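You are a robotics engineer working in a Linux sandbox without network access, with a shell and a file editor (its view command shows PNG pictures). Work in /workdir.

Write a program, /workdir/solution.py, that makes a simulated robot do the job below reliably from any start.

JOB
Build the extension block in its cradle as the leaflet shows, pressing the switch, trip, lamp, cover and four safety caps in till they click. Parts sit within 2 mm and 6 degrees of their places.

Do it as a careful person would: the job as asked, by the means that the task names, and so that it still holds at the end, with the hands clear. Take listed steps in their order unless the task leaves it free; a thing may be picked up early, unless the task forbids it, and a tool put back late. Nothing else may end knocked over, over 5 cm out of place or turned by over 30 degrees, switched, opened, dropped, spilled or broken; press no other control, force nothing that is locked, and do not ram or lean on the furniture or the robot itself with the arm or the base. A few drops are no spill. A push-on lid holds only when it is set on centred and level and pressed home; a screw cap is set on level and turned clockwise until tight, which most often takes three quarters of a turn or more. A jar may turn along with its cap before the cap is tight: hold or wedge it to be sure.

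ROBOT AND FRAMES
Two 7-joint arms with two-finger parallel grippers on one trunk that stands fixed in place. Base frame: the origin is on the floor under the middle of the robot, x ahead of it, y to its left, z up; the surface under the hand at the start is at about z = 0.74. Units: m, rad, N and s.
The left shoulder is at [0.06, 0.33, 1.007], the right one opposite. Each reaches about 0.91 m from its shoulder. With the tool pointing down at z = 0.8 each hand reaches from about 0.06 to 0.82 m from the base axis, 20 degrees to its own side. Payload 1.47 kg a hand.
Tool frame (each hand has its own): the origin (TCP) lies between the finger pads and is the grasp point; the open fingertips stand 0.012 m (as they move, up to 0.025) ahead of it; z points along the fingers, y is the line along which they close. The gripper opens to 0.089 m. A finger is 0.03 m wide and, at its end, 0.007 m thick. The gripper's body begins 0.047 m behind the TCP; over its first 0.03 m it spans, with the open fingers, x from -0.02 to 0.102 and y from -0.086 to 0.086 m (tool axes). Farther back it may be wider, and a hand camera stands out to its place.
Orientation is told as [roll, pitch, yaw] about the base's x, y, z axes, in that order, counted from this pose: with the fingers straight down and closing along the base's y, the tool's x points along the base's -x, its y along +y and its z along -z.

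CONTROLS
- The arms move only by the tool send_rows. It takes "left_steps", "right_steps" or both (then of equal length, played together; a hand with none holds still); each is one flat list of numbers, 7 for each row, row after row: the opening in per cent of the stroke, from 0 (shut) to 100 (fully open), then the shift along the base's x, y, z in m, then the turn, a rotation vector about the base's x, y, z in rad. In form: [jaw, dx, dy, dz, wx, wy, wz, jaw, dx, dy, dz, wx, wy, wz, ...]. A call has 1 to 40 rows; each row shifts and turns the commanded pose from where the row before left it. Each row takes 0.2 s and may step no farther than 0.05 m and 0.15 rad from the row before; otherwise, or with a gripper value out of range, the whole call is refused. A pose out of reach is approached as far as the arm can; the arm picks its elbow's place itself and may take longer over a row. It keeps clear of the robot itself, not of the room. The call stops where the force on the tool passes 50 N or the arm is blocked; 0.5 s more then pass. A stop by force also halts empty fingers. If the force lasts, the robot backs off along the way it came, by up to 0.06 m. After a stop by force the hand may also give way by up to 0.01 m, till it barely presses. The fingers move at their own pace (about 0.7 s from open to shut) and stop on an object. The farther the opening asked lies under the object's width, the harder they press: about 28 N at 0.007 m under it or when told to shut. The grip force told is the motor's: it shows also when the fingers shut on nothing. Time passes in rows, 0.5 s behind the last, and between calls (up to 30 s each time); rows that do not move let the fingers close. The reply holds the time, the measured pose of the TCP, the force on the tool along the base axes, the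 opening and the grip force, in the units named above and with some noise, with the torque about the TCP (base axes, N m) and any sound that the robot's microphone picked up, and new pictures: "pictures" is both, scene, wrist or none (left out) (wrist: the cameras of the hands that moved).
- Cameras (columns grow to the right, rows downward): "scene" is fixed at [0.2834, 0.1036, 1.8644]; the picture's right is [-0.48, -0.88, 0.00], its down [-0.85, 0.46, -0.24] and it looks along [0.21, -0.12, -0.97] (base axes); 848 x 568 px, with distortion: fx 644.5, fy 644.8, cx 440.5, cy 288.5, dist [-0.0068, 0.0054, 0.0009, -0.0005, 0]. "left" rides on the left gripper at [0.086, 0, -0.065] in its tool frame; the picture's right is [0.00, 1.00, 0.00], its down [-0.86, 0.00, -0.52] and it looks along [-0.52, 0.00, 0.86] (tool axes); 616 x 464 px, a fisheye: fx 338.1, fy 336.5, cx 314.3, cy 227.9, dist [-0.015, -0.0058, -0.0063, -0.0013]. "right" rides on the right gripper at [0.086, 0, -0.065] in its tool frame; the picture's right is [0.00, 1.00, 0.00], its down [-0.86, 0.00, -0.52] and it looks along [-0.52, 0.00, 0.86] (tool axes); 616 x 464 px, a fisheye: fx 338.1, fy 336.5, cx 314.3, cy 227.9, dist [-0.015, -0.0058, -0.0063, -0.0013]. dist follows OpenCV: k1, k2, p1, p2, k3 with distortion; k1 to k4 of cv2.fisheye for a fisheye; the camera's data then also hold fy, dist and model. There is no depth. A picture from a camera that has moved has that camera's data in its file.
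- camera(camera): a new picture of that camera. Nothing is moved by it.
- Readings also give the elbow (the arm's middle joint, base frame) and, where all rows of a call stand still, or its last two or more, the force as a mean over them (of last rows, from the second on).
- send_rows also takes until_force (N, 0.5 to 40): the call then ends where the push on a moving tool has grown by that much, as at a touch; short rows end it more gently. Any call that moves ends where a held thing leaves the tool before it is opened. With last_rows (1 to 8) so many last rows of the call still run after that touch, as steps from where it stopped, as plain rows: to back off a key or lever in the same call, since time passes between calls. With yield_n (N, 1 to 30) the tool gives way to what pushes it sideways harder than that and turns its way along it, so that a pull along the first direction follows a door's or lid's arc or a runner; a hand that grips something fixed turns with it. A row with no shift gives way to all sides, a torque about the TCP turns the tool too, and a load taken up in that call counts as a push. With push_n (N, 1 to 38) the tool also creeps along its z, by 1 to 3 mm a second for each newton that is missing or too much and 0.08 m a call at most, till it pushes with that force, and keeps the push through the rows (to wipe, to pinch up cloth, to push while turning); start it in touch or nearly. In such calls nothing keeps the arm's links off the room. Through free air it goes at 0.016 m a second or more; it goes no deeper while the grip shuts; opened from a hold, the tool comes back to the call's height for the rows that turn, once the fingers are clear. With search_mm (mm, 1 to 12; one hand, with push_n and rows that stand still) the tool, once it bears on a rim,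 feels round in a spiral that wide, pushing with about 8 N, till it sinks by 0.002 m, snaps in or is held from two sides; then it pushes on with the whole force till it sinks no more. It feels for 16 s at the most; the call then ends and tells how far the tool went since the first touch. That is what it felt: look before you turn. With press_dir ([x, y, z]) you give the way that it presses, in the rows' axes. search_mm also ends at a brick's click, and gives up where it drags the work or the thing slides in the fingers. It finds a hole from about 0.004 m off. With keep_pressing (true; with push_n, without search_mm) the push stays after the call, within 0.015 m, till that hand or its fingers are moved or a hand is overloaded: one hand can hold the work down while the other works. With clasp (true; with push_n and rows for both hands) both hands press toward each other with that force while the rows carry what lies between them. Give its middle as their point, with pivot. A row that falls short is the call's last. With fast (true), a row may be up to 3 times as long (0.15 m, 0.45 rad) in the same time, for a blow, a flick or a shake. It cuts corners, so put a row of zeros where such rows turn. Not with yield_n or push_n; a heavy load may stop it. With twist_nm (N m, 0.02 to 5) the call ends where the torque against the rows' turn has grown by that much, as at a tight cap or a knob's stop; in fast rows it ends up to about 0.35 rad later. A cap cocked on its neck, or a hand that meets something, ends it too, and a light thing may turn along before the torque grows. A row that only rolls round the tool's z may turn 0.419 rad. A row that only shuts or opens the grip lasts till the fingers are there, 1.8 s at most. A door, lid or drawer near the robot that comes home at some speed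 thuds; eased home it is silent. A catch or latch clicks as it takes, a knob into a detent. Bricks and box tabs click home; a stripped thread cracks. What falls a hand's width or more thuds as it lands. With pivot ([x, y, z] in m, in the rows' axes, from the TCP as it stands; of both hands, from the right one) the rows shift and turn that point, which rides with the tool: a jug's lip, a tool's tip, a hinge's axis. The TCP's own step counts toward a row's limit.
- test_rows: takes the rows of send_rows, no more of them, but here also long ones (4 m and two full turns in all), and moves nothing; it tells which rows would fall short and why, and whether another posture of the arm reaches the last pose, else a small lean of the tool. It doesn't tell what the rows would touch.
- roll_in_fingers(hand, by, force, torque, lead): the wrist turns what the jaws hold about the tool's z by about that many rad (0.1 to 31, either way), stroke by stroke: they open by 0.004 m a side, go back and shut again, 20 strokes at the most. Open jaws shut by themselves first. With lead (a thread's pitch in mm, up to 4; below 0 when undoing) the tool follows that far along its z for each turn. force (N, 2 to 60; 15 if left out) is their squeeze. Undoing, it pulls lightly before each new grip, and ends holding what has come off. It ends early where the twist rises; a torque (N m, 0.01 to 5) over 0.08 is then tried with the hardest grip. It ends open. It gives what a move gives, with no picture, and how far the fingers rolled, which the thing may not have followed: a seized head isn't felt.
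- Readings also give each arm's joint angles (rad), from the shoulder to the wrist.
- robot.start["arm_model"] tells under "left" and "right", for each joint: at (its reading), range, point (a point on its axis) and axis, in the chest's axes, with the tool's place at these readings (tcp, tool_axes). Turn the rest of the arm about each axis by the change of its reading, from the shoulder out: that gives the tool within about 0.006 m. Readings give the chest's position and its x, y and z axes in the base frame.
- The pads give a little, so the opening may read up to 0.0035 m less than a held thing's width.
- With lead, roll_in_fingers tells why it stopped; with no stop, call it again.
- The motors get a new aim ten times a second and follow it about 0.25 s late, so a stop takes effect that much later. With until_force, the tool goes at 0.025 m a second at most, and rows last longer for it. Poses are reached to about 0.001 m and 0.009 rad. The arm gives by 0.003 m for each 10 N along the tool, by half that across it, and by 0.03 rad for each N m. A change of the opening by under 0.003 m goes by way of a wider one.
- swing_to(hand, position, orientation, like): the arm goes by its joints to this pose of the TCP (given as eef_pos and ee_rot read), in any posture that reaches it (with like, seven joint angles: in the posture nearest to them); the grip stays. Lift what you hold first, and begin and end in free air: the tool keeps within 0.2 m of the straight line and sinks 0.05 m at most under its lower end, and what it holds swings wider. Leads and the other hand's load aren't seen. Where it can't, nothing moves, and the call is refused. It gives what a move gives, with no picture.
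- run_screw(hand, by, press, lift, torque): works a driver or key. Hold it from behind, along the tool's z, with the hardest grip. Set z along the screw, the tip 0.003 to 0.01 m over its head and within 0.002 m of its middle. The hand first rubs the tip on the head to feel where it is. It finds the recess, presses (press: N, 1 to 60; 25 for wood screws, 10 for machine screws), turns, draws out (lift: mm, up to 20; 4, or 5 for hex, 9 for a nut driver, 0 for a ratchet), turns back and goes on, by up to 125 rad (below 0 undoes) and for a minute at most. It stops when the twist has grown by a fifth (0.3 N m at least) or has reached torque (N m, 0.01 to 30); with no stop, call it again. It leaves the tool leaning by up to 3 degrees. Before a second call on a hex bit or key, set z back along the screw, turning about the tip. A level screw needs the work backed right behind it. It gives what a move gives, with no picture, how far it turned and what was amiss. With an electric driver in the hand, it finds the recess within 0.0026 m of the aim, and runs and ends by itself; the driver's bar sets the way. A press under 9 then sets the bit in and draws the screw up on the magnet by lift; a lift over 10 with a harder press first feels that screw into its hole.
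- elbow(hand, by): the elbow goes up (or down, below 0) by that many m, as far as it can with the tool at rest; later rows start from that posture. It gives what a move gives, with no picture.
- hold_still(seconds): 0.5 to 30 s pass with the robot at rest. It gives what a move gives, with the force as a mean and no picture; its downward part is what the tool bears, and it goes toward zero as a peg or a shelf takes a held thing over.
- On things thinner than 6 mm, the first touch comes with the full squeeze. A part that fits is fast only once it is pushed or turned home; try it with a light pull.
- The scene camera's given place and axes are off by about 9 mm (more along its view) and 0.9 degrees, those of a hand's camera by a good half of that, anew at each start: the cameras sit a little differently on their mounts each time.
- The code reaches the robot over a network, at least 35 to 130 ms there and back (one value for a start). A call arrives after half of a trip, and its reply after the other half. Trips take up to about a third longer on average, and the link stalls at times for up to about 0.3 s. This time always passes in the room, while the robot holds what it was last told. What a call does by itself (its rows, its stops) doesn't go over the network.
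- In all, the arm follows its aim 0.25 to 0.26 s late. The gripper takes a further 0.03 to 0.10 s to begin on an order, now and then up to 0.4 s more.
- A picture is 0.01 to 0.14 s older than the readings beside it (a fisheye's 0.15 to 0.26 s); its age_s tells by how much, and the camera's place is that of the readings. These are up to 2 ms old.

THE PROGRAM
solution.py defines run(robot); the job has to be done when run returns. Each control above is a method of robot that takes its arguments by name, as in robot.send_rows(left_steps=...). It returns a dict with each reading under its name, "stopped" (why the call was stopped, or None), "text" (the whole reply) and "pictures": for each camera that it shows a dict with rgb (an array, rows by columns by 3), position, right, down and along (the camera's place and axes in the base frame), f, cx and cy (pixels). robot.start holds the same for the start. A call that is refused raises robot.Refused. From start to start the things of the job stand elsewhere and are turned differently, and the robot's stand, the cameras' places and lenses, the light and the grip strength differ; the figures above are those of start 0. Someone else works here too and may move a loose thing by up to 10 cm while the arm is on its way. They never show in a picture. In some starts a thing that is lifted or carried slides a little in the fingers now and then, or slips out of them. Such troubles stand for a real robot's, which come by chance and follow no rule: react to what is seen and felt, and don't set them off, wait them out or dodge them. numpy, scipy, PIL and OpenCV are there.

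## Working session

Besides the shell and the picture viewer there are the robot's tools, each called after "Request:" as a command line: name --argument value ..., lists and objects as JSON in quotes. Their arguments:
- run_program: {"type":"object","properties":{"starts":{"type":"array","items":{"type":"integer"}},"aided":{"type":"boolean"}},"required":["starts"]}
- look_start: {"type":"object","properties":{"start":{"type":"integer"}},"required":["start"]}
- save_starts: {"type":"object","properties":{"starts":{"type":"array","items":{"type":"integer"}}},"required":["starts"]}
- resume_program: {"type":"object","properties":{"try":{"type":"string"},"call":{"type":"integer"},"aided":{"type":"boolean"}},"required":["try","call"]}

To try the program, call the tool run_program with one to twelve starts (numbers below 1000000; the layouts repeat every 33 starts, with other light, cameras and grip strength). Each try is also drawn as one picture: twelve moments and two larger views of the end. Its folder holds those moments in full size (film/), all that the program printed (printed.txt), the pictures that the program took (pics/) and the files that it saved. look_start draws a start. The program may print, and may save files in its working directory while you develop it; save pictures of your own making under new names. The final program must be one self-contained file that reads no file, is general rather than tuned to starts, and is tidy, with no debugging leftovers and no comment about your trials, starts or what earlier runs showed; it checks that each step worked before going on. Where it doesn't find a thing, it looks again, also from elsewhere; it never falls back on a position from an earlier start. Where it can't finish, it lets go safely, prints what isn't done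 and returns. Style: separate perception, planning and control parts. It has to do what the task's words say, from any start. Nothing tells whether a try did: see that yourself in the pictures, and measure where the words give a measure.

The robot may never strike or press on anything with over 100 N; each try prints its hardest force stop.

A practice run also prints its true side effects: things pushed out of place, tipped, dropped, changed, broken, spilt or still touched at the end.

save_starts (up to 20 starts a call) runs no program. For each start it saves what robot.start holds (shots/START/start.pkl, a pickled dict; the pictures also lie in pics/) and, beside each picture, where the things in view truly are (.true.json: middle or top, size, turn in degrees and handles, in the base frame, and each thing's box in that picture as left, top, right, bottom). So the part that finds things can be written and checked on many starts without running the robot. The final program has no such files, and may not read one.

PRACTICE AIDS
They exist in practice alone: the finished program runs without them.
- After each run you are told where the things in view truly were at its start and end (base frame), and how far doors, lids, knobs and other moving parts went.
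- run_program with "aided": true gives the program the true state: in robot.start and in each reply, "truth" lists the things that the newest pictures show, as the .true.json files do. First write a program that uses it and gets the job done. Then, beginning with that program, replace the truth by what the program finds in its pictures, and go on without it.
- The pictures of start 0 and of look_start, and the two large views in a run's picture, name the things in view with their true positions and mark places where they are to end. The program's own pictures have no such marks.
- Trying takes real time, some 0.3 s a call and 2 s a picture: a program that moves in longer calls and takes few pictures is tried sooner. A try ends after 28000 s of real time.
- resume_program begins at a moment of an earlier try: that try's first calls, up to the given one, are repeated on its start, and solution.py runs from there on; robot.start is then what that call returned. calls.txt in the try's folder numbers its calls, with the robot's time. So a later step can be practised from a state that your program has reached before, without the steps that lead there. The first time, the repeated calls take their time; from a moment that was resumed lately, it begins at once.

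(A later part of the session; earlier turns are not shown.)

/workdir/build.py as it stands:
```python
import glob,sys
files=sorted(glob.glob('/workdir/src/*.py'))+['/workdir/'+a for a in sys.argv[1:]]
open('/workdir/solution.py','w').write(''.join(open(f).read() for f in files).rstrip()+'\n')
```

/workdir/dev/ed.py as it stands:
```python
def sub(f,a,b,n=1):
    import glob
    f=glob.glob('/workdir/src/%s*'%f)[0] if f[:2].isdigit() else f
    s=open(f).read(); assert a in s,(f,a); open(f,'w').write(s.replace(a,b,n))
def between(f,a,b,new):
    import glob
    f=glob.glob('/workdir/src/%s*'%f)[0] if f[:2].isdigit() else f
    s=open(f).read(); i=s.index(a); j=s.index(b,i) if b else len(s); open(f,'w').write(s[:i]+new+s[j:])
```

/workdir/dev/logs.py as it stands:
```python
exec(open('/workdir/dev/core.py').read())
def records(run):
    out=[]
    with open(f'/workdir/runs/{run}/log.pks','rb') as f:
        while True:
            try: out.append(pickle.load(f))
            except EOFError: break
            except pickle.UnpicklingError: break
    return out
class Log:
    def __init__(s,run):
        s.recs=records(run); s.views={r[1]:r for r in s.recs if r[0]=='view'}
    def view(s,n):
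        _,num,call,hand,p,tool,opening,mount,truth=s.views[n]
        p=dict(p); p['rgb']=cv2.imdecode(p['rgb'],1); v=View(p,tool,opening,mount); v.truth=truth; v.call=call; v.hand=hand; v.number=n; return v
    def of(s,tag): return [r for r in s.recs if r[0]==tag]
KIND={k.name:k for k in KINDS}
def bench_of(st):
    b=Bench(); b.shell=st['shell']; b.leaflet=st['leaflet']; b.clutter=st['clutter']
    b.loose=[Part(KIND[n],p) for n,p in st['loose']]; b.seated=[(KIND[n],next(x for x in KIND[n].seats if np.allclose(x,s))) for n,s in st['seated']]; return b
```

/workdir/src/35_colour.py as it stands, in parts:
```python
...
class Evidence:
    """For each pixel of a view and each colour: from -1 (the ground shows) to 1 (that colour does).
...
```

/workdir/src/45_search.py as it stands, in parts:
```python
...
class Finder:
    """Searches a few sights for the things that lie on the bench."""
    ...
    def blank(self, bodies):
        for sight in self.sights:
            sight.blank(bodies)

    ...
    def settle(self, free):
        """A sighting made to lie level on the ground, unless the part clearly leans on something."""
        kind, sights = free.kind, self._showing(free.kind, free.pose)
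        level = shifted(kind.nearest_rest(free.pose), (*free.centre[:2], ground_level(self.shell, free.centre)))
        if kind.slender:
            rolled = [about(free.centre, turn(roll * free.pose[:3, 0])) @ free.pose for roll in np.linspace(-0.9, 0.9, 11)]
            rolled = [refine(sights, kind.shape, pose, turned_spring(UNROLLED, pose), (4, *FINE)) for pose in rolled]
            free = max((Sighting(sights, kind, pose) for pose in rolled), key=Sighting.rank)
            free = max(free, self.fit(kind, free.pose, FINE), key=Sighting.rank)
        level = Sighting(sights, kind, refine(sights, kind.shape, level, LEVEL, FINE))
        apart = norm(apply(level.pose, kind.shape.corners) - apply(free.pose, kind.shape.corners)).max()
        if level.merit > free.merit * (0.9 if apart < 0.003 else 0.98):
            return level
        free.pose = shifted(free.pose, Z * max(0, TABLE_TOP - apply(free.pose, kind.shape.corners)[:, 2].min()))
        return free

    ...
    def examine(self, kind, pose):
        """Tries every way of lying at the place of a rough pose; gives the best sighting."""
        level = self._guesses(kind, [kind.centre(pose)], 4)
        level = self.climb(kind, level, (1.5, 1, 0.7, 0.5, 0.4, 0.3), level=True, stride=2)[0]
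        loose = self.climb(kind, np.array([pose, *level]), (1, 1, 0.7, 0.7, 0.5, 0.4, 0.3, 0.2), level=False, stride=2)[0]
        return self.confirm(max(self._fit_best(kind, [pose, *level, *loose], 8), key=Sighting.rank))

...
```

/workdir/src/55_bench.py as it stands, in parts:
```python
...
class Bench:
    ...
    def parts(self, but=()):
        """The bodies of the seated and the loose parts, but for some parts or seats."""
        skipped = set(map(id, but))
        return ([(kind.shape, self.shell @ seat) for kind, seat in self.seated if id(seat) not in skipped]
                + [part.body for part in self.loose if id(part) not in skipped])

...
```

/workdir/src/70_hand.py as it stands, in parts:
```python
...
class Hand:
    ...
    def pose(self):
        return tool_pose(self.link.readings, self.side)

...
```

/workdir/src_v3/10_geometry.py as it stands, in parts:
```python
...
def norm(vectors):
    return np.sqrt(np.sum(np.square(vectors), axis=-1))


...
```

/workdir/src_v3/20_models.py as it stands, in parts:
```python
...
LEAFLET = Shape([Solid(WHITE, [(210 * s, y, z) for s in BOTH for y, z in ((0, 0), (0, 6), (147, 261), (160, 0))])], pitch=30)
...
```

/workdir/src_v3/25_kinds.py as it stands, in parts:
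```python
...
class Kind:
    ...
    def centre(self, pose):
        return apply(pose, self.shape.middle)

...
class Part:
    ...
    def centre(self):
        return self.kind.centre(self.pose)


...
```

```bash
cd /workdir && grep -v "block \[\|heard\|seat \[\|recheck" runs/023_start0/trace.txt | cut -c1-200
```

```text
   6   325   seen [1, 2] [728.1 -108.5 744.1] err[0.1 0.5 1.1] tilt 70/80 f0.85 r0.82 s0.67
   6   325 Traceback (most recent call last):
  File "solution.py", line 2383, in run
    try: _run(robot)
         ~~~~^^^^^^^
  File "solution.py", line 2418, in _go
    again(); job.fitter.drag(part, *job.planner.dragging(part))
             ~~~~~~~~~~~~~~~^^^^^^^^^^^^^^^^^^^^^^^^^^^^^^^^^^^
TypeError: Value after * must be an iterable, not NoneType

   6   325 END cpu 18 rss 168
```

```bash
cd /workdir && cat > dev/a11.py <<'E'
exec(open('/workdir/dev/logs.py').read())
import glob
np.set_printoptions(precision=1, suppress=True, linewidth=200)
for d in sorted(sum((glob.glob('runs/%s*'%a) for a in sys.argv[1:]),[])):
  run=d.split('/')[1]; L=Log(run); done=[]
  for rec in L.of('identify'):
    if 'rail' not in rec[2] or rec[4] is None: continue
    b=bench_of(rec[5]); kind=KIND[rec[2]]; pose=rec[4]; part=min((p for p in b.loose if p.kind is kind),key=lambda p:norm(p.centre-kind.centre(pose)))
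    if sum(norm(c-kind.centre(pose))<0.003 for c in done)>=2: continue
    done.append(kind.centre(pose))
    views=[L.view(n) for n in rec[1]]; f=Finder([Evidence(v,b.shell) for v in views],b.shell); f.blank([(LEAFLET,b.leaflet)]); f.blank(b.parts(but=[part]))
    t=min((t for t in views[0].truth if 'rail' in t['name']),key=lambda t:norm(kind.centre(pose)-t['centre']))
    out={}
    def tr(frame,ev,arg):
        if frame.f_code.co_name!='settle': return None
        def loc(frame,ev,arg):
            if ev=='return': out.update(frame.f_locals)
            return loc
        return loc
    sys.settrace(tr); s=f.examine(kind,pose); sys.settrace(None)
    tl=lambda s:np.degrees(np.arccos(s.pose[2,2]))
    if t['tilt'] or s is not out['level']: print(run,rec[1][0],'true',t['tilt'],'level %.0f free %.0f pitch %.1f ratio %.2f apart %.1f'%(tl(out['level']),tl(out['free']),out['free'].pose[2,0]*57,out['level'].merit/out['free'].merit,out['apart']*1000),'->',tl(s).round(),(s.centre-t['centre'])*1000)
E
python dev/a11.py 017 020 022 023
```

```text
017_start0 19 true 4 level 0 free 4 pitch -3.7 ratio 0.32 apart 10.2 -> 4.0 [-0.4  0.1  0.1]
017_start0 24 true 80 level 80 free 81 pitch 0.1 ratio 0.88 apart 1.7 -> 81.0 [ 0.3 -0.2 -0. ]
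017_start0 30 true 80 level 80 free 81 pitch -0.0 ratio 0.89 apart 1.4 -> 81.0 [ 0.1 -0.1 -0.1]
017_start0 53 true 80 level 80 free 86 pitch 0.3 ratio 0.91 apart 3.2 -> 86.0 [-0.7  0.   0.3]
017_start0 55 true 80 level 80 free 86 pitch -0.1 ratio 0.93 apart 1.2 -> 80.0 [-0.2  0.2 -0.2]
017_start1 19 true 0 level 0 free 2 pitch 0.6 ratio 0.93 apart 3.7 -> 2.0 [-1.8 -0.7  3.2]
017_start7 19 true 90 level 80 free 92 pitch 3.2 ratio 0.60 apart 8.9 -> 92.0 [ 0.8 -0.6 -0.1]
020_start0 19 true 4 level 0 free 4 pitch -3.7 ratio 0.34 apart 10.2 -> 4.0 [-0.7  0.1  0.1]
020_start0 24 true 80 level 80 free 82 pitch 0.0 ratio 0.92 apart 1.0 -> 80.0 [-0.2 -0.5 -0.3]
020_start0 27 true 80 level 80 free 86 pitch -0.0 ratio 0.92 apart 1.0 -> 80.0 [ 0.   0.  -0.2]
020_start0 30 true 80 level 80 free 85 pitch 0.2 ratio 1.08 apart 1.3 -> 80.0 [ 0.7  0.3 -0.2]
020_start0 32 true 80 level 80 free 86 pitch -0.1 ratio 0.88 apart 1.1 -> 86.0 [0.4 0.1 0.1]
020_start14 26 true 94 level 80 free 95 pitch -3.8 ratio 0.51 apart 11.4 -> 95.0 [ 0.2  0.1 -0.2]
020_start14 51 true 80 level 80 free 38 pitch -0.0 ratio 0.90 apart 6.4 -> 38.0 [0.8 0.6 3.6]
020_start14 81 true 80 level 80 free 37 pitch 0.1 ratio 0.81 apart 6.3 -> 37.0 [0.9 0.6 3.7]
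020_start17 19 true 80 level 80 free 81 pitch -0.4 ratio 0.88 apart 2.5 -> 81.0 [0.3 0.4 0.3]
020_start17 41 true 80 level 80 free 79 pitch 0.1 ratio 0.91 apart 1.5 -> 80.0 [-0.   0.4 -0.2]
020_start22 19 true 6 level 0 free 7 pitch 4.0 ratio 0.41 apart 10.0 -> 7.0 [0.8 0.2 0.6]
020_start28 19 true 90 level 80 free 82 pitch 3.2 ratio 0.66 apart 8.0 -> 82.0 [-0.   0.1  0.9]
020_start31 19 true 80 level 80 free 83 pitch 0.0 ratio 0.94 apart 0.9 -> 80.0 [ 0.3 -0.3 -0.3]
020_start31 31 true 36 level 80 free 40 pitch -0.3 ratio 0.66 apart 8.3 -> 40.0 [-0.2 -0.5 -1. ]
020_start31 34 true 36 level 80 free 41 pitch -0.2 ratio 0.66 apart 8.3 -> 41.0 [-0.2 -0.4 -0.9]
022_start0 1 true 80 level 80 free 70 pitch -0.2 ratio 0.95 apart 3.8 -> 70.0 [0.7 0.2 1.2]
022_start0 3 true 80 level 80 free 85 pitch 0.3 ratio 0.97 apart 1.6 -> 80.0 [-0.5 -0.1 -0.2]
022_start0 7 true 80 level 80 free 87 pitch 0.3 ratio 0.94 apart 1.6 -> 80.0 [-0.2  0.2 -0.2]
023_start0 1 true 80 level 80 free 69 pitch 0.0 ratio 0.85 apart 2.5 -> 69.0 [0.1 0.4 1.1]
```

```bash
cd /workdir && python - <<'E'
exec(open('/workdir/dev/ed.py').read())
sub('45','free.merit * (0.9 if apart < 0.003 else 0.98)','free.merit * (0.74 if kind.slender else 0.9 if apart < 0.003 else 0.98)')
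E
sed -i "s/^    again(); job.fitter.drag/    globals()['DRAG_COST'] = -8; again(); job.fitter.drag/" dev/x_flat.py; python build.py dev/trace.py dev/resume.py dev/x_flat.py
```

```text
(no output)
```

Request:
resume_program --try "020_start0" --call 142 --aided true

```text
start 0: the program crashed; ended at 931 s after 255 calls; force stops 0; side effects: none; picture: runs/024_start0/film.png
truly, at the start (base frame, m): brass contact rail middle [0.403, 0.041, 0.752], turned -179.0 degrees; brass contact rail middle [0.726, -0.108, 0.743], turned 79.0 degrees; white terminal block middle [0.742, 0.224, 0.747], turned 157.0 degrees; grey cord entry middle [0.648, 0.195, 0.758], turned 50.0 degrees; grey outlet insert middle [0.697, 0.292, 0.764], turned -159.0 degrees; grey outlet insert middle [0.622, 0.078, 0.764], turned -13.0 degrees; grey outlet insert middle [0.342, 0.13, 0.755], turned -55.0 degrees; grey outlet insert middle [0.445, -0.022, 0.755], turned -33.0 degrees; red rocker switch middle [0.677, 0.041, 0.765], turned -99.0 degrees; black overload trip middle [0.646, 0.142, 0.765], turned 120.0 degrees; green pilot lamp middle [0.467, 0.397, 0.756], turned 166.0 degrees; white block cover middle [0.672, -0.333, 0.757], turned 96.0 degrees; orange safety cap middle [0.6, -0.048, 0.762], turned 45.0 degrees; orange safety cap middle [0.443, -0.419, 0.753], turned -31.0 degrees; orange safety cap middle [0.443, -0.199, 0.753], turned -5.0 degrees; orange safety cap middle [0.662, -0.092, 0.762], turned 110.0 degrees
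truly, at the end (base frame, m): brass contact rail middle [0.553, -0.113, 0.759], turned -86.0 degrees; brass contact rail middle [0.462, -0.309, 0.743], turned 90.0 degrees; white terminal block middle [0.742, 0.224, 0.747], turned 157.0 degrees; grey cord entry middle [0.661, 0.205, 0.758], turned 55.0 degrees; grey outlet insert middle [0.703, 0.306, 0.764], turned -154.0 degrees; grey outlet insert middle [0.645, 0.087, 0.764], turned -9.0 degrees; grey outlet insert middle [0.342, 0.13, 0.755], turned -55.0 degrees; grey outlet insert middle [0.445, -0.022, 0.755], turned -33.0 degrees; red rocker switch middle [0.703, 0.054, 0.765], turned -95.0 degrees; black overload trip middle [0.664, 0.152, 0.765], turned 124.0 degrees; green pilot lamp middle [0.467, 0.397, 0.756], turned 166.0 degrees; white block cover middle [0.727, -0.319, 0.757], turned 101.0 degrees; orange safety cap middle [0.636, -0.036, 0.761], turned 53.0 degrees; orange safety cap middle [0.443, -0.419, 0.753], turned -31.0 degrees; orange safety cap middle [0.443, -0.199, 0.753], turned -5.0 degrees; orange safety cap middle [0.699, -0.08, 0.762], turned 114.0 degrees
Traceback (most recent call last):
  File "solution.py", line 2383, in run
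    try: _run(robot)
         ~~~~^^^^^^^
  File "solution.py", line 2451, in _go
    again(); along = unit(part.pose[:3, 0] * (1, 1, 0)); along *= np.sign(along[1]); way = (1 if k % 2 == 0 else -1) * 0.06 * (along if k < 4 else X)
    ~~~~~^^
  File "solution.py", line 2417, in again
    return job.scout.inspect(part)
           ~~~~~~~~~~~~~~~~~^^^^^^
  File "solution.py", line 1938, in inspect
    raise Setback(f"the {part.kind.name} is not where it was")
<run_path>.Setback: the contact rail is not where it was
```

```bash
cd /workdir && grep -v "block \[\|heard\|seat \[\|recheck" runs/024_start0/trace.txt | cut -c1-170
```

```text
   6   324   seen [1, 2] [727.4 -108.4 742.8] err[-0.6  0.6 -0.2] tilt 80/80 f0.84 r0.79 s0.51
   6   324   drag R [ 730.2 -107.4  769.3] by [   8.3 -230.     0. ]
   9   346   sink 3 left 1.5 [0.2 0.2]
  19   378   seen [3, 4] [735.9 -287.0 742.8] err[-0.1  0.  -0.2] tilt 80/80 f0.76 r0.81 s0.69
  19   378   plan 30.9 R t10 cz tip[20, 1, 7] -> R t10 cz tip[20, 1, 7] mat[ 338.5 -291.7]
  25   398   seized w14.3/14.0 miss [ 0.  -0.1  1. ]
  27   402    !! send_rows stopped in row 9 (right hand): the held thing left the tool; the commanded pose is now the measured one ["right joints allow a turn about the t
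  27   402   SETBACK the contact rail slipped out of the fingers
  27   402   search contact rail
  31   416   found contact rail [array([ 419.2, -299.2,  742.8])]
  35   429   seen [8, 9] [419.5 -299.0 742.8] err[ 0.5 -0.  -0.2] tilt 80/80 f0.89 r0.95 s0.62
  35   429   plan 18.8 R t0 cz tip[-20, -1, 7] -> R t10 cz tip[-20, -1, 7] mat[ 346.7 -301.8]
  39   443    !! send_rows stopped in row 1 (right hand): the held thing left the tool; the commanded pose is now the measured one ["right joints allow a turn about the t
  41   445   SETBACK the fingers did not get hold of the contact rail
  45   455   seen [11, 12] [449.0 -308.2 742.8] err[-0.  -0.2 -0.2] tilt 80/80 f0.80 r0.89 s0.60
  45   455   plan 20.2 R t0 cz tip[-60, 1, 7] -> R t10 cz tip[-60, 1, 7] mat[ 361.8 -301. ]
  51   473   SETBACK the fingers did not get hold of the contact rail
  56   483   seen [14, 15] [457.8 -309.0 742.8] err[-0.2  0.  -0.2] tilt 80/80 f0.82 r0.87 s0.64
  56   483 TRY 0 30 0 tool y [-1.  0. -0.] z [ 0.   0.5 -0.9] rail z [-1.   0.   0.2] crowd [inf]
  60   503   SETBACK the fingers did not get hold of the contact rail
  65   518   seen [17, 18] [457.8 -308.9 742.8] err[-0.2  0.1 -0.2] tilt 80/80 f0.80 r0.85 s0.65
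  65   518 TRY 20 30 0 tool y [-1.  0. -0.] z [ 0.   0.5 -0.9] rail z [-1.   0.   0.2] crowd [inf]
  69   536   SETBACK the fingers did not get hold of the contact rail
  74   552   seen [20, 21] [457.8 -309.0 742.8] err[-0.2 -0.  -0.2] tilt 80/80 f0.81 r0.84 s0.65
  74   552 TRY 0 0 0 tool y [-1.  0.  0.] z [ 0.  0. -1.] rail z [-1.   0.   0.2] crowd [inf]
  78   569   SETBACK the fingers did not get hold of the contact rail
  83   585   seen [23, 24] [457.9 -308.9 742.8] err[-0.1  0.1 -0.2] tilt 80/80 f0.82 r0.86 s0.63
  83   585 TRY 60 0 0 tool y [-1.  0.  0.] z [ 0.  0. -1.] rail z [-1.   0.   0.2] crowd [inf]
  87   602   SETBACK the fingers did not get hold of the contact rail
  92   618   seen [26, 27] [457.7 -309.0 742.8] err[-0.3 -0.  -0.2] tilt 80/80 f0.80 r0.84 s0.66
  92   618 TRY 0 45 0 tool y [ 1. -0. -0.] z [ 0.   0.7 -0.7] rail z [-1.   0.   0.2] crowd [inf]
  96   632   SETBACK the fingers did not get hold of the contact rail
 101   642   seen [29, 30] [457.8 -309.1 742.8] err[-0.2 -0.1 -0.2] tilt 80/80 f0.82 r0.84 s0.65
 101   642 TRY 20 15 0 tool y [-1.  0. -0.] z [ 0.   0.3 -1. ] rail z [-1.   0.   0.2] crowd [inf]
 105   660   SETBACK the fingers did not get hold of the contact rail
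 110   675   seen [32, 33] [457.7 -308.9 742.8] err[-0.3  0.1 -0.2] tilt 80/80 f0.82 r0.85 s0.63
 110   675 TRY 20 0 4 tool y [-1.   0.  -0.1] z [ 0.1 -0.  -1. ] rail z [-1.   0.   0.2] crowd [inf]
 114   693   SETBACK the fingers did not get hold of the contact rail
 118   707   seen [35, 36] [457.8 -309.0 742.8] err[-0.2  0.  -0.2] tilt 80/80 f0.82 r0.85 s0.65
 118   707 TRY 20 0 -4 tool y [-1.   0.   0.1] z [-0.1  0.  -1. ] rail z [-1.   0.   0.2] crowd [inf]
 122   726   SETBACK the fingers did not get hold of the contact rail
 127   742   seen [38, 39] [457.7 -309.0 742.8] err[-0.3 -0.  -0.2] tilt 80/80 f0.81 r0.85 s0.65
 127   742 TRY 60 30 0 tool y [-1.  0.  0.] z [ 0.   0.5 -0.9] rail z [-1.   0.   0.2] crowd [inf]
 131   760   SETBACK the fingers did not get hold of the contact rail
 136   775   seen [41, 42] [458.0 -308.9 742.8] err[ 0.   0.1 -0.2] tilt 80/80 f0.78 r0.84 s0.66
 140   788   seen [43, 44] [457.9 -309.1 742.8] err[-0.1 -0.1 -0.2] tilt 80/80 f0.82 r0.85 s0.64
 140   788 TRY 20 45 0 tool y [ 1. -0.  0.] z [ 0.   0.7 -0.7] rail z [-1.   0.   0.2] crowd [inf]
 144   801   SETBACK the fingers did not get hold of the contact rail
 149   811   seen [46, 47] [457.9 -309.3 742.8] err[-0.1 -0.3 -0.2] tilt 80/80 f0.82 r0.85 s0.65
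 151   821   sink 3 left 6.0 [-0.4 -1.1]
 152   825 DRAG 2 20 0 [ 1.5 60.  -0. ] F [-0.4 -1.8  1.9] [-0.  -1.5 -0.3] chest axes: [[1.0, 0.0, 0.0], [0.0, 1.0, 0.0], [0.0, 0.0, 1.0]]
 158   834   seen [48, 49] [457.9 -308.8 742.8] err[-0.1  0.2 -0.2] tilt 80/80 f0.81 r0.86 s0.63
 160   846   sink 3 left 5.8 [-0.5 -0.7]
 161   849 DRAG 8 20 0 [ -1.5 -60.    0. ] F [-1.5  5.8  6.9] [ 0.8  2.2 -0. ] chest axes: [[1.0, 0.0, 0.0001], [0.0, 1.0, -0.0002], [-0.0001, 0.0002, 1.0]]
 166   858   seen [50, 51] [457.9 -309.1 742.8] err[-0.1 -0.1 -0.2] tilt 80/80 f0.83 r0.84 s0.69
 168   870   sink 3 left 5.9 [-0.2 -1.6]
 169   874 DRAG 4 0 0 [ 1.5 60.  -0. ] F [-1.3 -4.3  4.8] [-0.4 -0.7  0. ] chest axes: [[1.0, 0.0, 0.0001], [0.0, 1.0, 0.0], [-0.0001, 0.0, 1.0]]
 174   882   seen [52, 53] [457.8 -309.0 742.8] err[-0.2 -0.  -0.2] tilt 80/80 f0.78 r0.88 s0.65
 176   894   sink 3 left 6.0 [ 0.5 -1.1]
 177   898 DRAG 4 0 0 [ -1.5 -60.    0. ] F [-2.1  4.   5.1] [0.7 0.1 0. ] chest axes: [[1.0, 0.0, 0.0001], [0.0, 1.0, -0.0001], [-0.0001, 0.0001, 1.0]]
 182   907   seen [54, 55] [457.9 -309.2 742.8] err[-0.1 -0.2 -0.2] tilt 80/80 f0.82 r0.85 s0.66
 184   916   sink 3 left 2.3 [ 0.7 -0.5]
 185   920 DRAG 4 20 1.57 [60.  0.  0.] F [-5.5 -0.8  2.8] [-2.  -0.7 -0.3] chest axes: [[1.0, 0.0, 0.0002], [0.0, 1.0, 0.0], [-0.0002, 0.0, 1.0]]
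 191   931   seen [56, 57] None
 191   931   SETBACK the contact rail is not where it was
 191   931 Traceback (most recent call last):
  File "solution.py", line 2383, in run
    try: _run(robot)
         ~~~~^^^^^^^
  File "solution.py", line 2451, in _go
    again(); along = unit(part.pose[:3, 0] * (1, 1, 0)); along *= np.sign(along[1]); way = (1 if k % 2 == 0 else -1) * 0.06 * (along if k < 4 else X)
    ~~~~~^^
  File "solution.py", line 2417, in again
    return job.scout.inspect(part)
           ~~~~~~~~~~~~~~~~~^^^^^^
  File "solution.py", line 1938, in inspect
    raise Setback(f"the {part.kind.name} is not where it was")
<run_path>.Setback: the contact rail is not where it was

 191   931 END cpu 166 rss 260
```

```bash
cd /workdir; wc -l src/*; cat src/60_grasps.py src/65_plans.py
```

```text
   222 src/10_geometry.py
   111 src/20_models.py
   110 src/25_kinds.py
   186 src/30_view.py
    98 src/35_colour.py
   128 src/40_fit.py
   224 src/45_search.py
   101 src/50_arm.py
   139 src/55_bench.py
    78 src/60_grasps.py
   223 src/65_plans.py
    53 src/67_routes.py
   167 src/70_hand.py
   178 src/75_scout.py
   162 src/80_fitter.py
   122 src/90_job.py
  2302 total
# ======================================================================================
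# Planning: ways to hold a part
# ======================================================================================

STROKE = 0.089
STANDOFF = 0.035


class Grasps:
    """Tool poses in a part's frame, each with the width between the pads and the weakness of the hold."""

    def __init__(self, rows):
        self.poses, self.widths, self.weakness = map(np.array, zip(*rows))

    def boxes(self, chosen):
        """Middles and half sizes of boxes round all that the gripper sweeps as it comes in and shuts."""
        widths = self.widths[chosen]
        shift = np.stack([0 * widths, widths / 2, fingertip_lead(widths)], axis=-1)
        corners = [(np.array([shape.low, shape.high + LEAST_SPARE * Y]) + shift[:, None]) * (1, side, 1)
                   for shape in (FINGER, KNUCKLE) for side in BOTH]
        corners += [np.array([s.corners.min(axis=0), s.corners.max(axis=0)]) + 0 * shift[:, None] for s in PALM.solids]
        corners = np.stack(corners, axis=1)
        corners[:, :, 0, 2] -= STANDOFF
        return corners.mean(axis=2), np.ptp(corners, axis=2) / 2

    def gaps(self, first, second):
        """The least gap between two grippers, for pairs of grasps."""
        poses, boxes, gaps = (self.poses[first], self.poses[second]), (self.boxes(first), self.boxes(second)), []
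        for k in range(2):
            relative = np.linalg.solve(poses[k], poses[1 - k])
            middles = apply_all(relative, boxes[1 - k][0])
            halves = boxes[1 - k][1] @ np.abs(np.swapaxes(relative[:, :3, :3], 1, 2))
            own_middles, own_halves = (values[:, :, None] for values in boxes[k])
            gaps.append((np.abs(own_middles - middles[:, None]) - own_halves - halves[:, None]).max(axis=-1))
        return np.maximum(gaps[0], np.swapaxes(gaps[1], 1, 2)).min(axis=(1, 2))


def pinches(points, offset):
    """The sound pinches of points (tool axes, from the part's middle) with the pads' middle at that x."""
    half_pad = FINGER.solids[0].corners[:, 0].max()
    near = points[np.abs(points[:, 0] - offset) < half_pad + 0.0025]
    if len(near) == 0:
        return
    for tip in near[:, 2].min() + np.array([3, 4, 5, 6.5, 8, 10, 12, 14, 17, 20, 24]) * MM:
        if tip > min(near[:, 2].max() + 0.003, points[:, 2].min() + 0.06):
            break
        between = near[near[:, 2] < tip + 0.0015]
        faces = between[:, 1].min(), between[:, 1].max()
        inset = np.minimum(tip - between[:, 2], half_pad - np.abs(between[:, 0] - offset))
        touching = [(inset > 0) & (np.abs(between[:, 1] - face) < 0.45 * MM) for face in faces]
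        if not all(side.any() for side in touching) or faces[1] - faces[0] > STROKE - 0.012:
            continue
        low = np.max([between[side, ::2].min(axis=0) for side in touching], axis=0)
        high = np.min([between[side, ::2].max(axis=0) for side in touching], axis=0)
        opposed = ((between[:, ::2] > low - 1.5 * MM) & (between[:, ::2] < high + 1.5 * MM)).all(axis=1)
        bite = min(inset[side & opposed].max(initial=0) for side in touching)
        if bite > 0.002:
            middle, patch = (low + high) / 2, np.clip(norm(high - low), 0.003, 0.012)
            yield tip, faces, 0.008 / max(norm(high - low), 0.004) + norm(middle) / 3 / patch + (0.0045 / bite) ** 2 + abs(middle[0] - offset) / 0.02


@functools.cache
def grasps_of(kind):
    """Pinches across each axis of a part, from every side, with the camera either way round."""
    shape, rows = kind.shape, []
    for closing, angle in itertools.product((X, Y, Z), np.arange(24) * np.pi / 12):
        ahead = turn(closing * angle) @ perpendicular(closing)
        axes = pose_of(np.transpose([np.cross(closing, ahead), closing, ahead]), shape.middle)
        points = apply(inverse(axes), shape.cloud)
        step = 0.01 if np.ptp(points[:, 0]) > 0.08 else 0.006
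        count = int((np.abs(points[:, 0]).max() + 0.011) / step)
        for offset in np.arange(-count, count + 1) * step:
            for tip, (left, right), weakness in pinches(points, offset):
                origin = offset, (left + right) / 2, tip - fingertip_lead(right - left)
                rows += [(axes @ pose_of(np.diag([s, s, 1.0]), origin), right - left, weakness) for s in BOTH]
    return Grasps(rows)


# ======================================================================================
# Planning: how a part gets from where it lies to its seat
# ======================================================================================

Stance = collections.namedtuple("Stance", "hand pose tool width")
Stance.__doc__ = "Which hand holds a part, the poses of the part and of the tool, and the width between the pads."
Plan = collections.namedtuple("Plan", "cost pick handover place seats")

DRAG_COST, REGRASP_COST, HANDOVER_COST, SAME_REST_COST = 1, 4, 5, 15
DRAG_STEPS = np.outer(BOTH, (0, 4, 8, 12, 16, 20, 25, 35, 50, 80, 120, 170, 230, 300, 370, 440)).ravel()[1:] * MM
DRAG_SHIFTS = np.array(list(itertools.product(DRAG_STEPS, repeat=2)))
FINGERTIPS = Grasps([(pose @ pose_of(TOOL_DOWN @ turn(pitch * Y)) @ pose_of(position=(aside, 0, -fingertip_lead(0))), 0, abs(aside) / 0.01)
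                     for pose in turned_copies(np.eye(4), 12) for s in BOTH
                     for pitch, aside in ((0, 0), (0, 0.01 * s), (0.3 * s, 0.0146 * s), (0.6 * s, 0.0146 * s))])
MEETING_PLACE = np.array([0.44, 0, 0.87])
WITHDRAWAL, PRESS_GAP = 0.11, 0.005


def resembles(tools, other):
    """Which tool poses differ little from another."""
    return (norm(tools[..., :3, 3] - other[:3, 3]) < 0.025) & (np.sum(tools[..., :3, :3] * other[:3, :3], axis=(-1, -2)) > 2.85)


class Station:
    """Where a part is taken up or set down: what that costs for each hand, pose of the part, and grasp."""

    def __init__(self, planner, relief, grasps, poses, easy_tilt, extra=0.0):
        self.arms, self.grasps, self.poses = planner.arms, grasps, np.array(poses)
        tilts = np.arccos(np.clip(-self.poses[:, 2, :3] @ grasps.poses[:, :3, 2].T, -1, 1))
        self.pose_of, self.grasp_of = np.nonzero(tilts < min(1.1, 2.2 * easy_tilt))
        self.tools = self.poses[self.pose_of] @ grasps.poses[self.grasp_of]
        self.efforts = ((tilts / easy_tilt) ** 2 + extra)[self.pose_of, self.grasp_of]
        self.costs = self.efforts + [arm.strain(self.tools) for arm in self.arms]
        near = np.isfinite(self.costs).any(axis=0)
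        self.costs[:, near] += relief.crowding(self.tools[near], grasps.widths[self.grasp_of[near]])
        for hand, tool in planner.failures:
            self.costs[hand, resembles(self.tools, tool)] += 2

    def by_grasp(self):
        """The least cost for each hand and grasp."""
        least = np.full((len(self.arms), len(self.grasps.widths)), np.inf)
        for hand, costs in enumerate(self.costs):
            np.minimum.at(least[hand], self.grasp_of, costs)
        return least

    def stance(self, hand, grasp):
        """The best stance with a grasp that the arm can really take; those that it cannot are struck out."""
        options = np.flatnonzero(self.grasp_of == grasp)
        best = options[np.argmin(self.costs[hand, options])]
        tool = self.tools[best]
        if np.isfinite(self.costs[hand, best]):
            if self.arms[hand].reaches(tool, backed(tool, STANDOFF), shifted(tool, 0.08 * Z)):
                return Stance(hand, self.poses[self.pose_of[best]], tool, self.grasps.widths[grasp])
            self.costs[hand, resembles(self.tools, tool)] = np.inf
        return None


def cheapest(stations, hands=(0, 1)):
    """The cheapest way for one hand to serve all the stations with one grasp: its cost and its stances."""
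    for _ in range(60):
        totals = (stations[0].grasps.weakness + sum(station.by_grasp() for station in stations))[list(hands)]
        hand, grasp = np.unravel_index(np.argmin(totals), totals.shape)
        if np.isinf(totals[hand, grasp]):
            break
        stances = [station.stance(hands[hand], grasp) for station in stations]
        if all(stances):
            return totals[hand, grasp], stances
    return np.inf, [None] * len(stations)


class Planner:
    """Chooses hands, grasps and the places in between."""

    def __init__(self, bench, arms):
        self.bench, self.arms = bench, arms
        self.failures = []

    def _source(self, kind, pose, relief):
        """A part that lies a little askew may be pinched as if it lay square, a standing blade also with a lean."""
        options, centre = [(twin, 0) for twin in pose @ kind.twins[:3 if kind.round else 1]], kind.centre(pose)
        for twin, _ in list(options):
            for axis in twin[:3, :3].T[np.abs(twin[2, :3]) < 0.75]:
                square = about(centre, shortest_turn(axis, unit(axis * (1, 1, 0)))) @ twin
                moved = norm(apply(square, kind.shape.corners) - apply(twin, kind.shape.corners)).max()
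                if 0.3 * MM < moved < (0.007 if kind.slender else 0.0035):
                    options.append((square, 0.5 + (moved / 0.004) ** 2))
        if kind.slender and abs(pose[2, 2]) > 0.9:
            options += [(about(centre, turn(lean * pose[:3, 0])) @ pose, 1.5) for lean in (-0.22, 0.22)]
        poses, extra = zip(*options)
        return Station(self, relief, grasps_of(kind), poses, 0.6, np.c_[list(extra)])

    def _mat(self, kind, rest, near, relief):
        spots = relief.free_spots(kind, rest, near)
        return Station(self, relief, grasps_of(kind), np.reshape(spots, (-1, 4, 4)), 0.6)

    def _direct(self, source, target, extra, seats):
        cost, (pick, place) = cheapest([source, target])
        return Plan(cost + extra, pick, None, place, seats)

    def _handed_over(self, source, target, extra, seats, bound):
        """The best plan under a bound in which one hand takes the part up and the other sets it down."""
        grasps, best = source.grasps, Plan(bound, None, None, None, seats)
        for giver, taker in ((0, 1), (1, 0)):
            costs = [grasps.weakness + station.by_grasp()[hand] for station, hand in ((source, giver), (target, taker))]
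            first, second = (np.argsort(cost)[:800] for cost in costs)
            totals = (costs[0][first, None] + costs[1][second] + extra + HANDOVER_COST).ravel()
            pairs = np.argsort(totals)[:min(np.sum(totals < best.cost), 150000)]
            pairs = np.array([first[pairs // len(second)], second[pairs % len(second)], pairs])
            apart = (pair for some in np.array_split(pairs, pairs.shape[1] // 2000 + 1, axis=1)
                     for pair in some.T[grasps.gaps(*some[:2]) > 0.003])
            for given, taken, pair in itertools.islice(apart, 300):
                pick, place = source.stance(giver, given), target.stance(taker, taken)
                handover = pick and place and self._meeting(pick, place)
                if handover:
                    best = Plan(totals[pair], pick, handover, place, seats)
                    break
        return best if best.pick else best._replace(cost=np.inf)

    def _meeting(self, pick, place):
        """Stances in the air for the two grasps: each hand on its own side, the taker's camera looking down."""
        grasps = np.array([inverse(stance.pose) @ stance.tool for stance in (pick, place)])
        wrists = backed(grasps, Arm.WRIST)[:, :3, 3]
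        level = shortest_turn(unit(wrists[0] - wrists[1]) * (place.hand - pick.hand), Y)
        middle = grasps[:, :3, 3].mean(axis=0)
        rotations = [turn(X * lean) @ turn(Y * roll) @ level for lean in (0, -0.35, 0.35) for roll in np.arange(16) * np.pi / 8]
        poses = np.array([pose_of(rotation, MEETING_PLACE - rotation @ middle) for rotation in rotations])
        tools = poses[:, None] @ grasps
        costs = (tools[:, 1] @ NOMINAL_MOUNT)[:, 2, 2] + np.sum(np.square(1 + tools[:, :, 2, 2]), axis=1)
        costs += sum(self.arms[stance.hand].strain(tools[:, k]) for k, stance in enumerate((pick, place)))
        relief = self.bench.relief()
        lifts = np.max([relief.lift(tools[:, k], hand_cloud(STROKE)) for k in range(2)] + [0 * costs], axis=0)
        for best in np.argsort(costs + 10 * lifts)[:12]:
            pose = shifted(poses[best], lifts[best] * Z)
            stances = [Stance(stance.hand, pose, pose @ grasp, stance.width) for stance, grasp in zip((pick, place), grasps)]
            if all(self.arms[s.hand].reaches(s.tool, backed(s.tool, WITHDRAWAL)) for s in stances):
                return stances
        return None

    def seat(self, kind, seat, relief):
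        grasps = grasps_of(kind)
        return Station(self, relief, grasps, self.bench.shell @ seat @ kind.twins, 0.38, grasps.weakness / 2)

    def plan(self, part, seat, without=()):
        """The best next move of a part: into its seat, or else to a place from where it gets there."""
        kind, relief = part.kind, self.bench.relief(but=[part, *without])
        source, target = self._source(kind, part.pose, relief), self.seat(kind, seat, relief)
        plans = [self._direct(source, target, 0, True)]
        if plans[0].cost > REGRASP_COST + 3:
            near = (self.bench.shell @ seat)[:2, 3] * (1, 0.5)
            upright = self._mat(kind, kind.rests[0], near, relief)
            extra = REGRASP_COST + cheapest([target])[0]
            plans.append(self._direct(source, upright, extra, False))
            plans.append(self._handed_over(source, target, 0, True, min(plan.cost for plan in plans)))
            plans.append(self._handed_over(source, upright, extra, False, min(plan.cost for plan in plans)))
            if min(plan.cost for plan in plans) > SAME_REST_COST + extra:
                plans.append(self._direct(source, self._mat(kind, kind.nearest_rest(part.pose), near, relief), SAME_REST_COST + extra, False))
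        best = min(plans, key=lambda plan: plan.cost)
        return best if np.isfinite(best.cost) else None

    def clearing(self, part):
        """A plan that takes a part out of the way, to the mat."""
        relief = self.bench.relief(but=[part])
        mat = self._mat(part.kind, part.kind.nearest_rest(part.pose), part.centre[:2], self.bench.relief())
        plan = self._direct(self._source(part.kind, part.pose, relief), mat, 0, False)
        return plan if plan.pick else None

    def _ease(self, kind, pose, shifts, relief):
        """What it would cost to take up a part that lies level, after each of some shifts."""
        bare = self._source(kind, pose, Relief(floor=apply(pose, kind.shape.corners)[:, 2].min()))
        weakness, widths = (values[bare.grasp_of] for values in (bare.grasps.weakness, bare.grasps.widths))
        costs = np.full(len(shifts), np.inf)
        for best in np.argsort(weakness + bare.costs.min(axis=0))[:40]:
            tools = shifted(np.repeat(bare.tools[[best]], len(shifts), axis=0), shifts)
            strain = np.min([arm.strain(tools) for arm in self.arms], axis=0)
            costs = np.minimum(costs, weakness[best] + bare.efforts[best] + strain + relief.crowding(tools, np.full(len(tools), widths[best])))
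        return costs

    def dragging(self, part):
        """Stances between which shut fingertips draw a low, hemmed-in part to where it is much easier to take up."""
        kind, relief, shell = part.kind, self.bench.relief(but=[part]), self.bench.shell
        rest, cloud = kind.nearest_rest(part.pose), apply(part.pose, kind.shape.cloud)
        here = self._source(kind, part.pose, relief)
        budget = min((here.grasps.weakness + here.by_grasp()).min(), 25) - DRAG_COST - (kind.centre(rest)[2] / 0.0025) ** 2
        if budget < 2:
            return None
        ground = ground_level(shell, cloud).min()
        rest = shifted(rest, (*part.centre[:2], ground))
        shifts = relief.slides(kind.shape, part.pose, rest, DRAG_SHIFTS @ shell[:3, :2].T)
        shifts = shifts[ground_level(shell, part.centre + shifts) == ground]
        costs = self._ease(kind, rest, shifts, relief) + 8 * norm(shifts)
        top = pose_of(shell[:3, :3], cloud[np.argmax(cloud[:, 2] - 0.2 * norm(cloud[:, :2] - part.centre[:2]))])
        for best in np.argsort(costs)[:min(10, np.sum(costs < budget))]:
            way = [top, *line(top, shifted(top, shifts[best]), 0.03)]
            cost, stances = cheapest([Station(self, relief, FINGERTIPS, [pose], 0.6) for pose in way])
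            if costs[best] + cost / len(way) / 2 < budget:
                return stances[0], stances[-1]
        return None

    def release(self, hand, load, width):
        """A stance in which a hand can lay what it holds on the mat."""
        relief, kind = self.bench.relief(), load.kind
        rests = (kind.rests[:, None] @ kind.twins[::max(1, len(kind.twins) // 4)]).reshape(-1, 4, 4)
        hanging = pose_of(TOOL_DOWN) @ load.pose
        hanging = shifted(hanging, -np.r_[kind.centre(hanging)[:2], apply(hanging, kind.shape.corners)[:, 2].min()])
        options = [(shifted(spot, Z * drop), 2 - spot[2, 2] + 500 * drop + 10 * (rest is hanging)) for rest in (*rests, hanging)
                   for spot in relief.free_spots(kind, rest, MEETING_PLACE[:2]) for drop in (0, 0.004)]
        poses, extra = [pose for pose, _ in options], [cost for _, cost in options]
        grasp = Grasps([(inverse(load.pose), width, 0)])
        return cheapest([Station(self, relief, grasp, np.reshape(poses, (-1, 4, 4)), 0.6, np.c_[extra])], (hand,))[1][0]

    def pressing(self, point):
        """A stance in which shut fingers press straight down on a point of what is seated."""
        grasp = Grasps([(pose_of(TOOL_DOWN, fingertip_lead(0) * Z), 0, 0)])
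        poses = shifted(turned_copies(pose_of(self.bench.shell[:3, :3]), 12), point + PRESS_GAP * Z)
        return cheapest([Station(self, self.bench.relief(), grasp, poses, 0.6)])[1][0]

    def spare(self, part, stance):
        """How much wider than a part the jaws should open as they come in."""
        spares = np.array([0.012, 0.008, LEAST_SPARE]).clip(0, STROKE - stance.width)
        crowding = self.bench.relief(but=[part]).crowding(np.array([stance.tool] * 3), np.full(3, stance.width), spares)
        return spares[np.argmin(crowding + (0, 0.4, 1.6))]
```

```bash
cd /workdir; cat dev/r2.py; python dev/r2.py 024_start0 37-41 49-51 | cut -c1-220
```

```text
exec(open('/workdir/dev/logs.py').read())
np.set_printoptions(precision=1, suppress=True, linewidth=200)
run=sys.argv[1]; L=Log(run)
for rng in sys.argv[2:]:
  a,b=map(int,rng.split('-'))
  for r in L.of('call'):
    if a<=r[1]<=b and r[8]:
        _,n,h,aim,pose,F,op,jaw,rows,k,stop,text=r[:12]
        tips=[apply(pose@p,FINGER.corners)[:,2].min()*1000-740 for p in finger_poses(op)]
        print(n,'LR'[h],rows,pose[:3,3]*1000,'off',step_between(aim,pose)[:3]*1000,'F',F,'w%.1f'%(op*1000),'tips',np.array(tips),(stop or '')[:50])
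37 R 2 [ 426.2 -279.6  802.7] off [1.6 0.1 0.9] F [-0.1 -0.5 -0.2] w25.8 tips [37.8 37.9] 
38 R 8 [ 426.1 -279.2  767.6] off [1.5 0.4 0.8] F [-0.4 -0.2  0.1] w25.8 tips [2.8 2.8] 
39 R 1 [ 426.1 -277.8  766.8] off [0. 0. 0.] F [ 1.1  0.6 -0.6] w0.0 tips [2.6 2.6] stopped in row 1 (right hand): the held thing left
40 R 1 [ 426.1 -277.8  766.9] off [0.  0.  0.1] F [ 0.3  0.  -0.6] w26.1 tips [2.2 2.1] 
41 R 4 [ 423.7 -280.3  801.8] off [-0.9 -0.7 -0. ] F [-0.1 -1.1 -1.2] w26.1 tips [37.1 37. ] 
49 R 1 [ 441.  -368.1  772.5] off [ 0.2 -0.6  5.7] F [-5.5 -0.4 16.4] w3.7 tips [8.  8.1] 
50 R 1 [ 441.6 -368.4  772.4] off [ 0.8 -0.9  5.6] F [0.5 0.6 0.3] w17.9 tips [7.5 7.5] 
51 R 4 [ 440.  -367.4  801.5] off [-0.8  0.1 -0.3] F [ 0.5 -1.  -0.1] w17.9 tips [36.6 36.6] 
```

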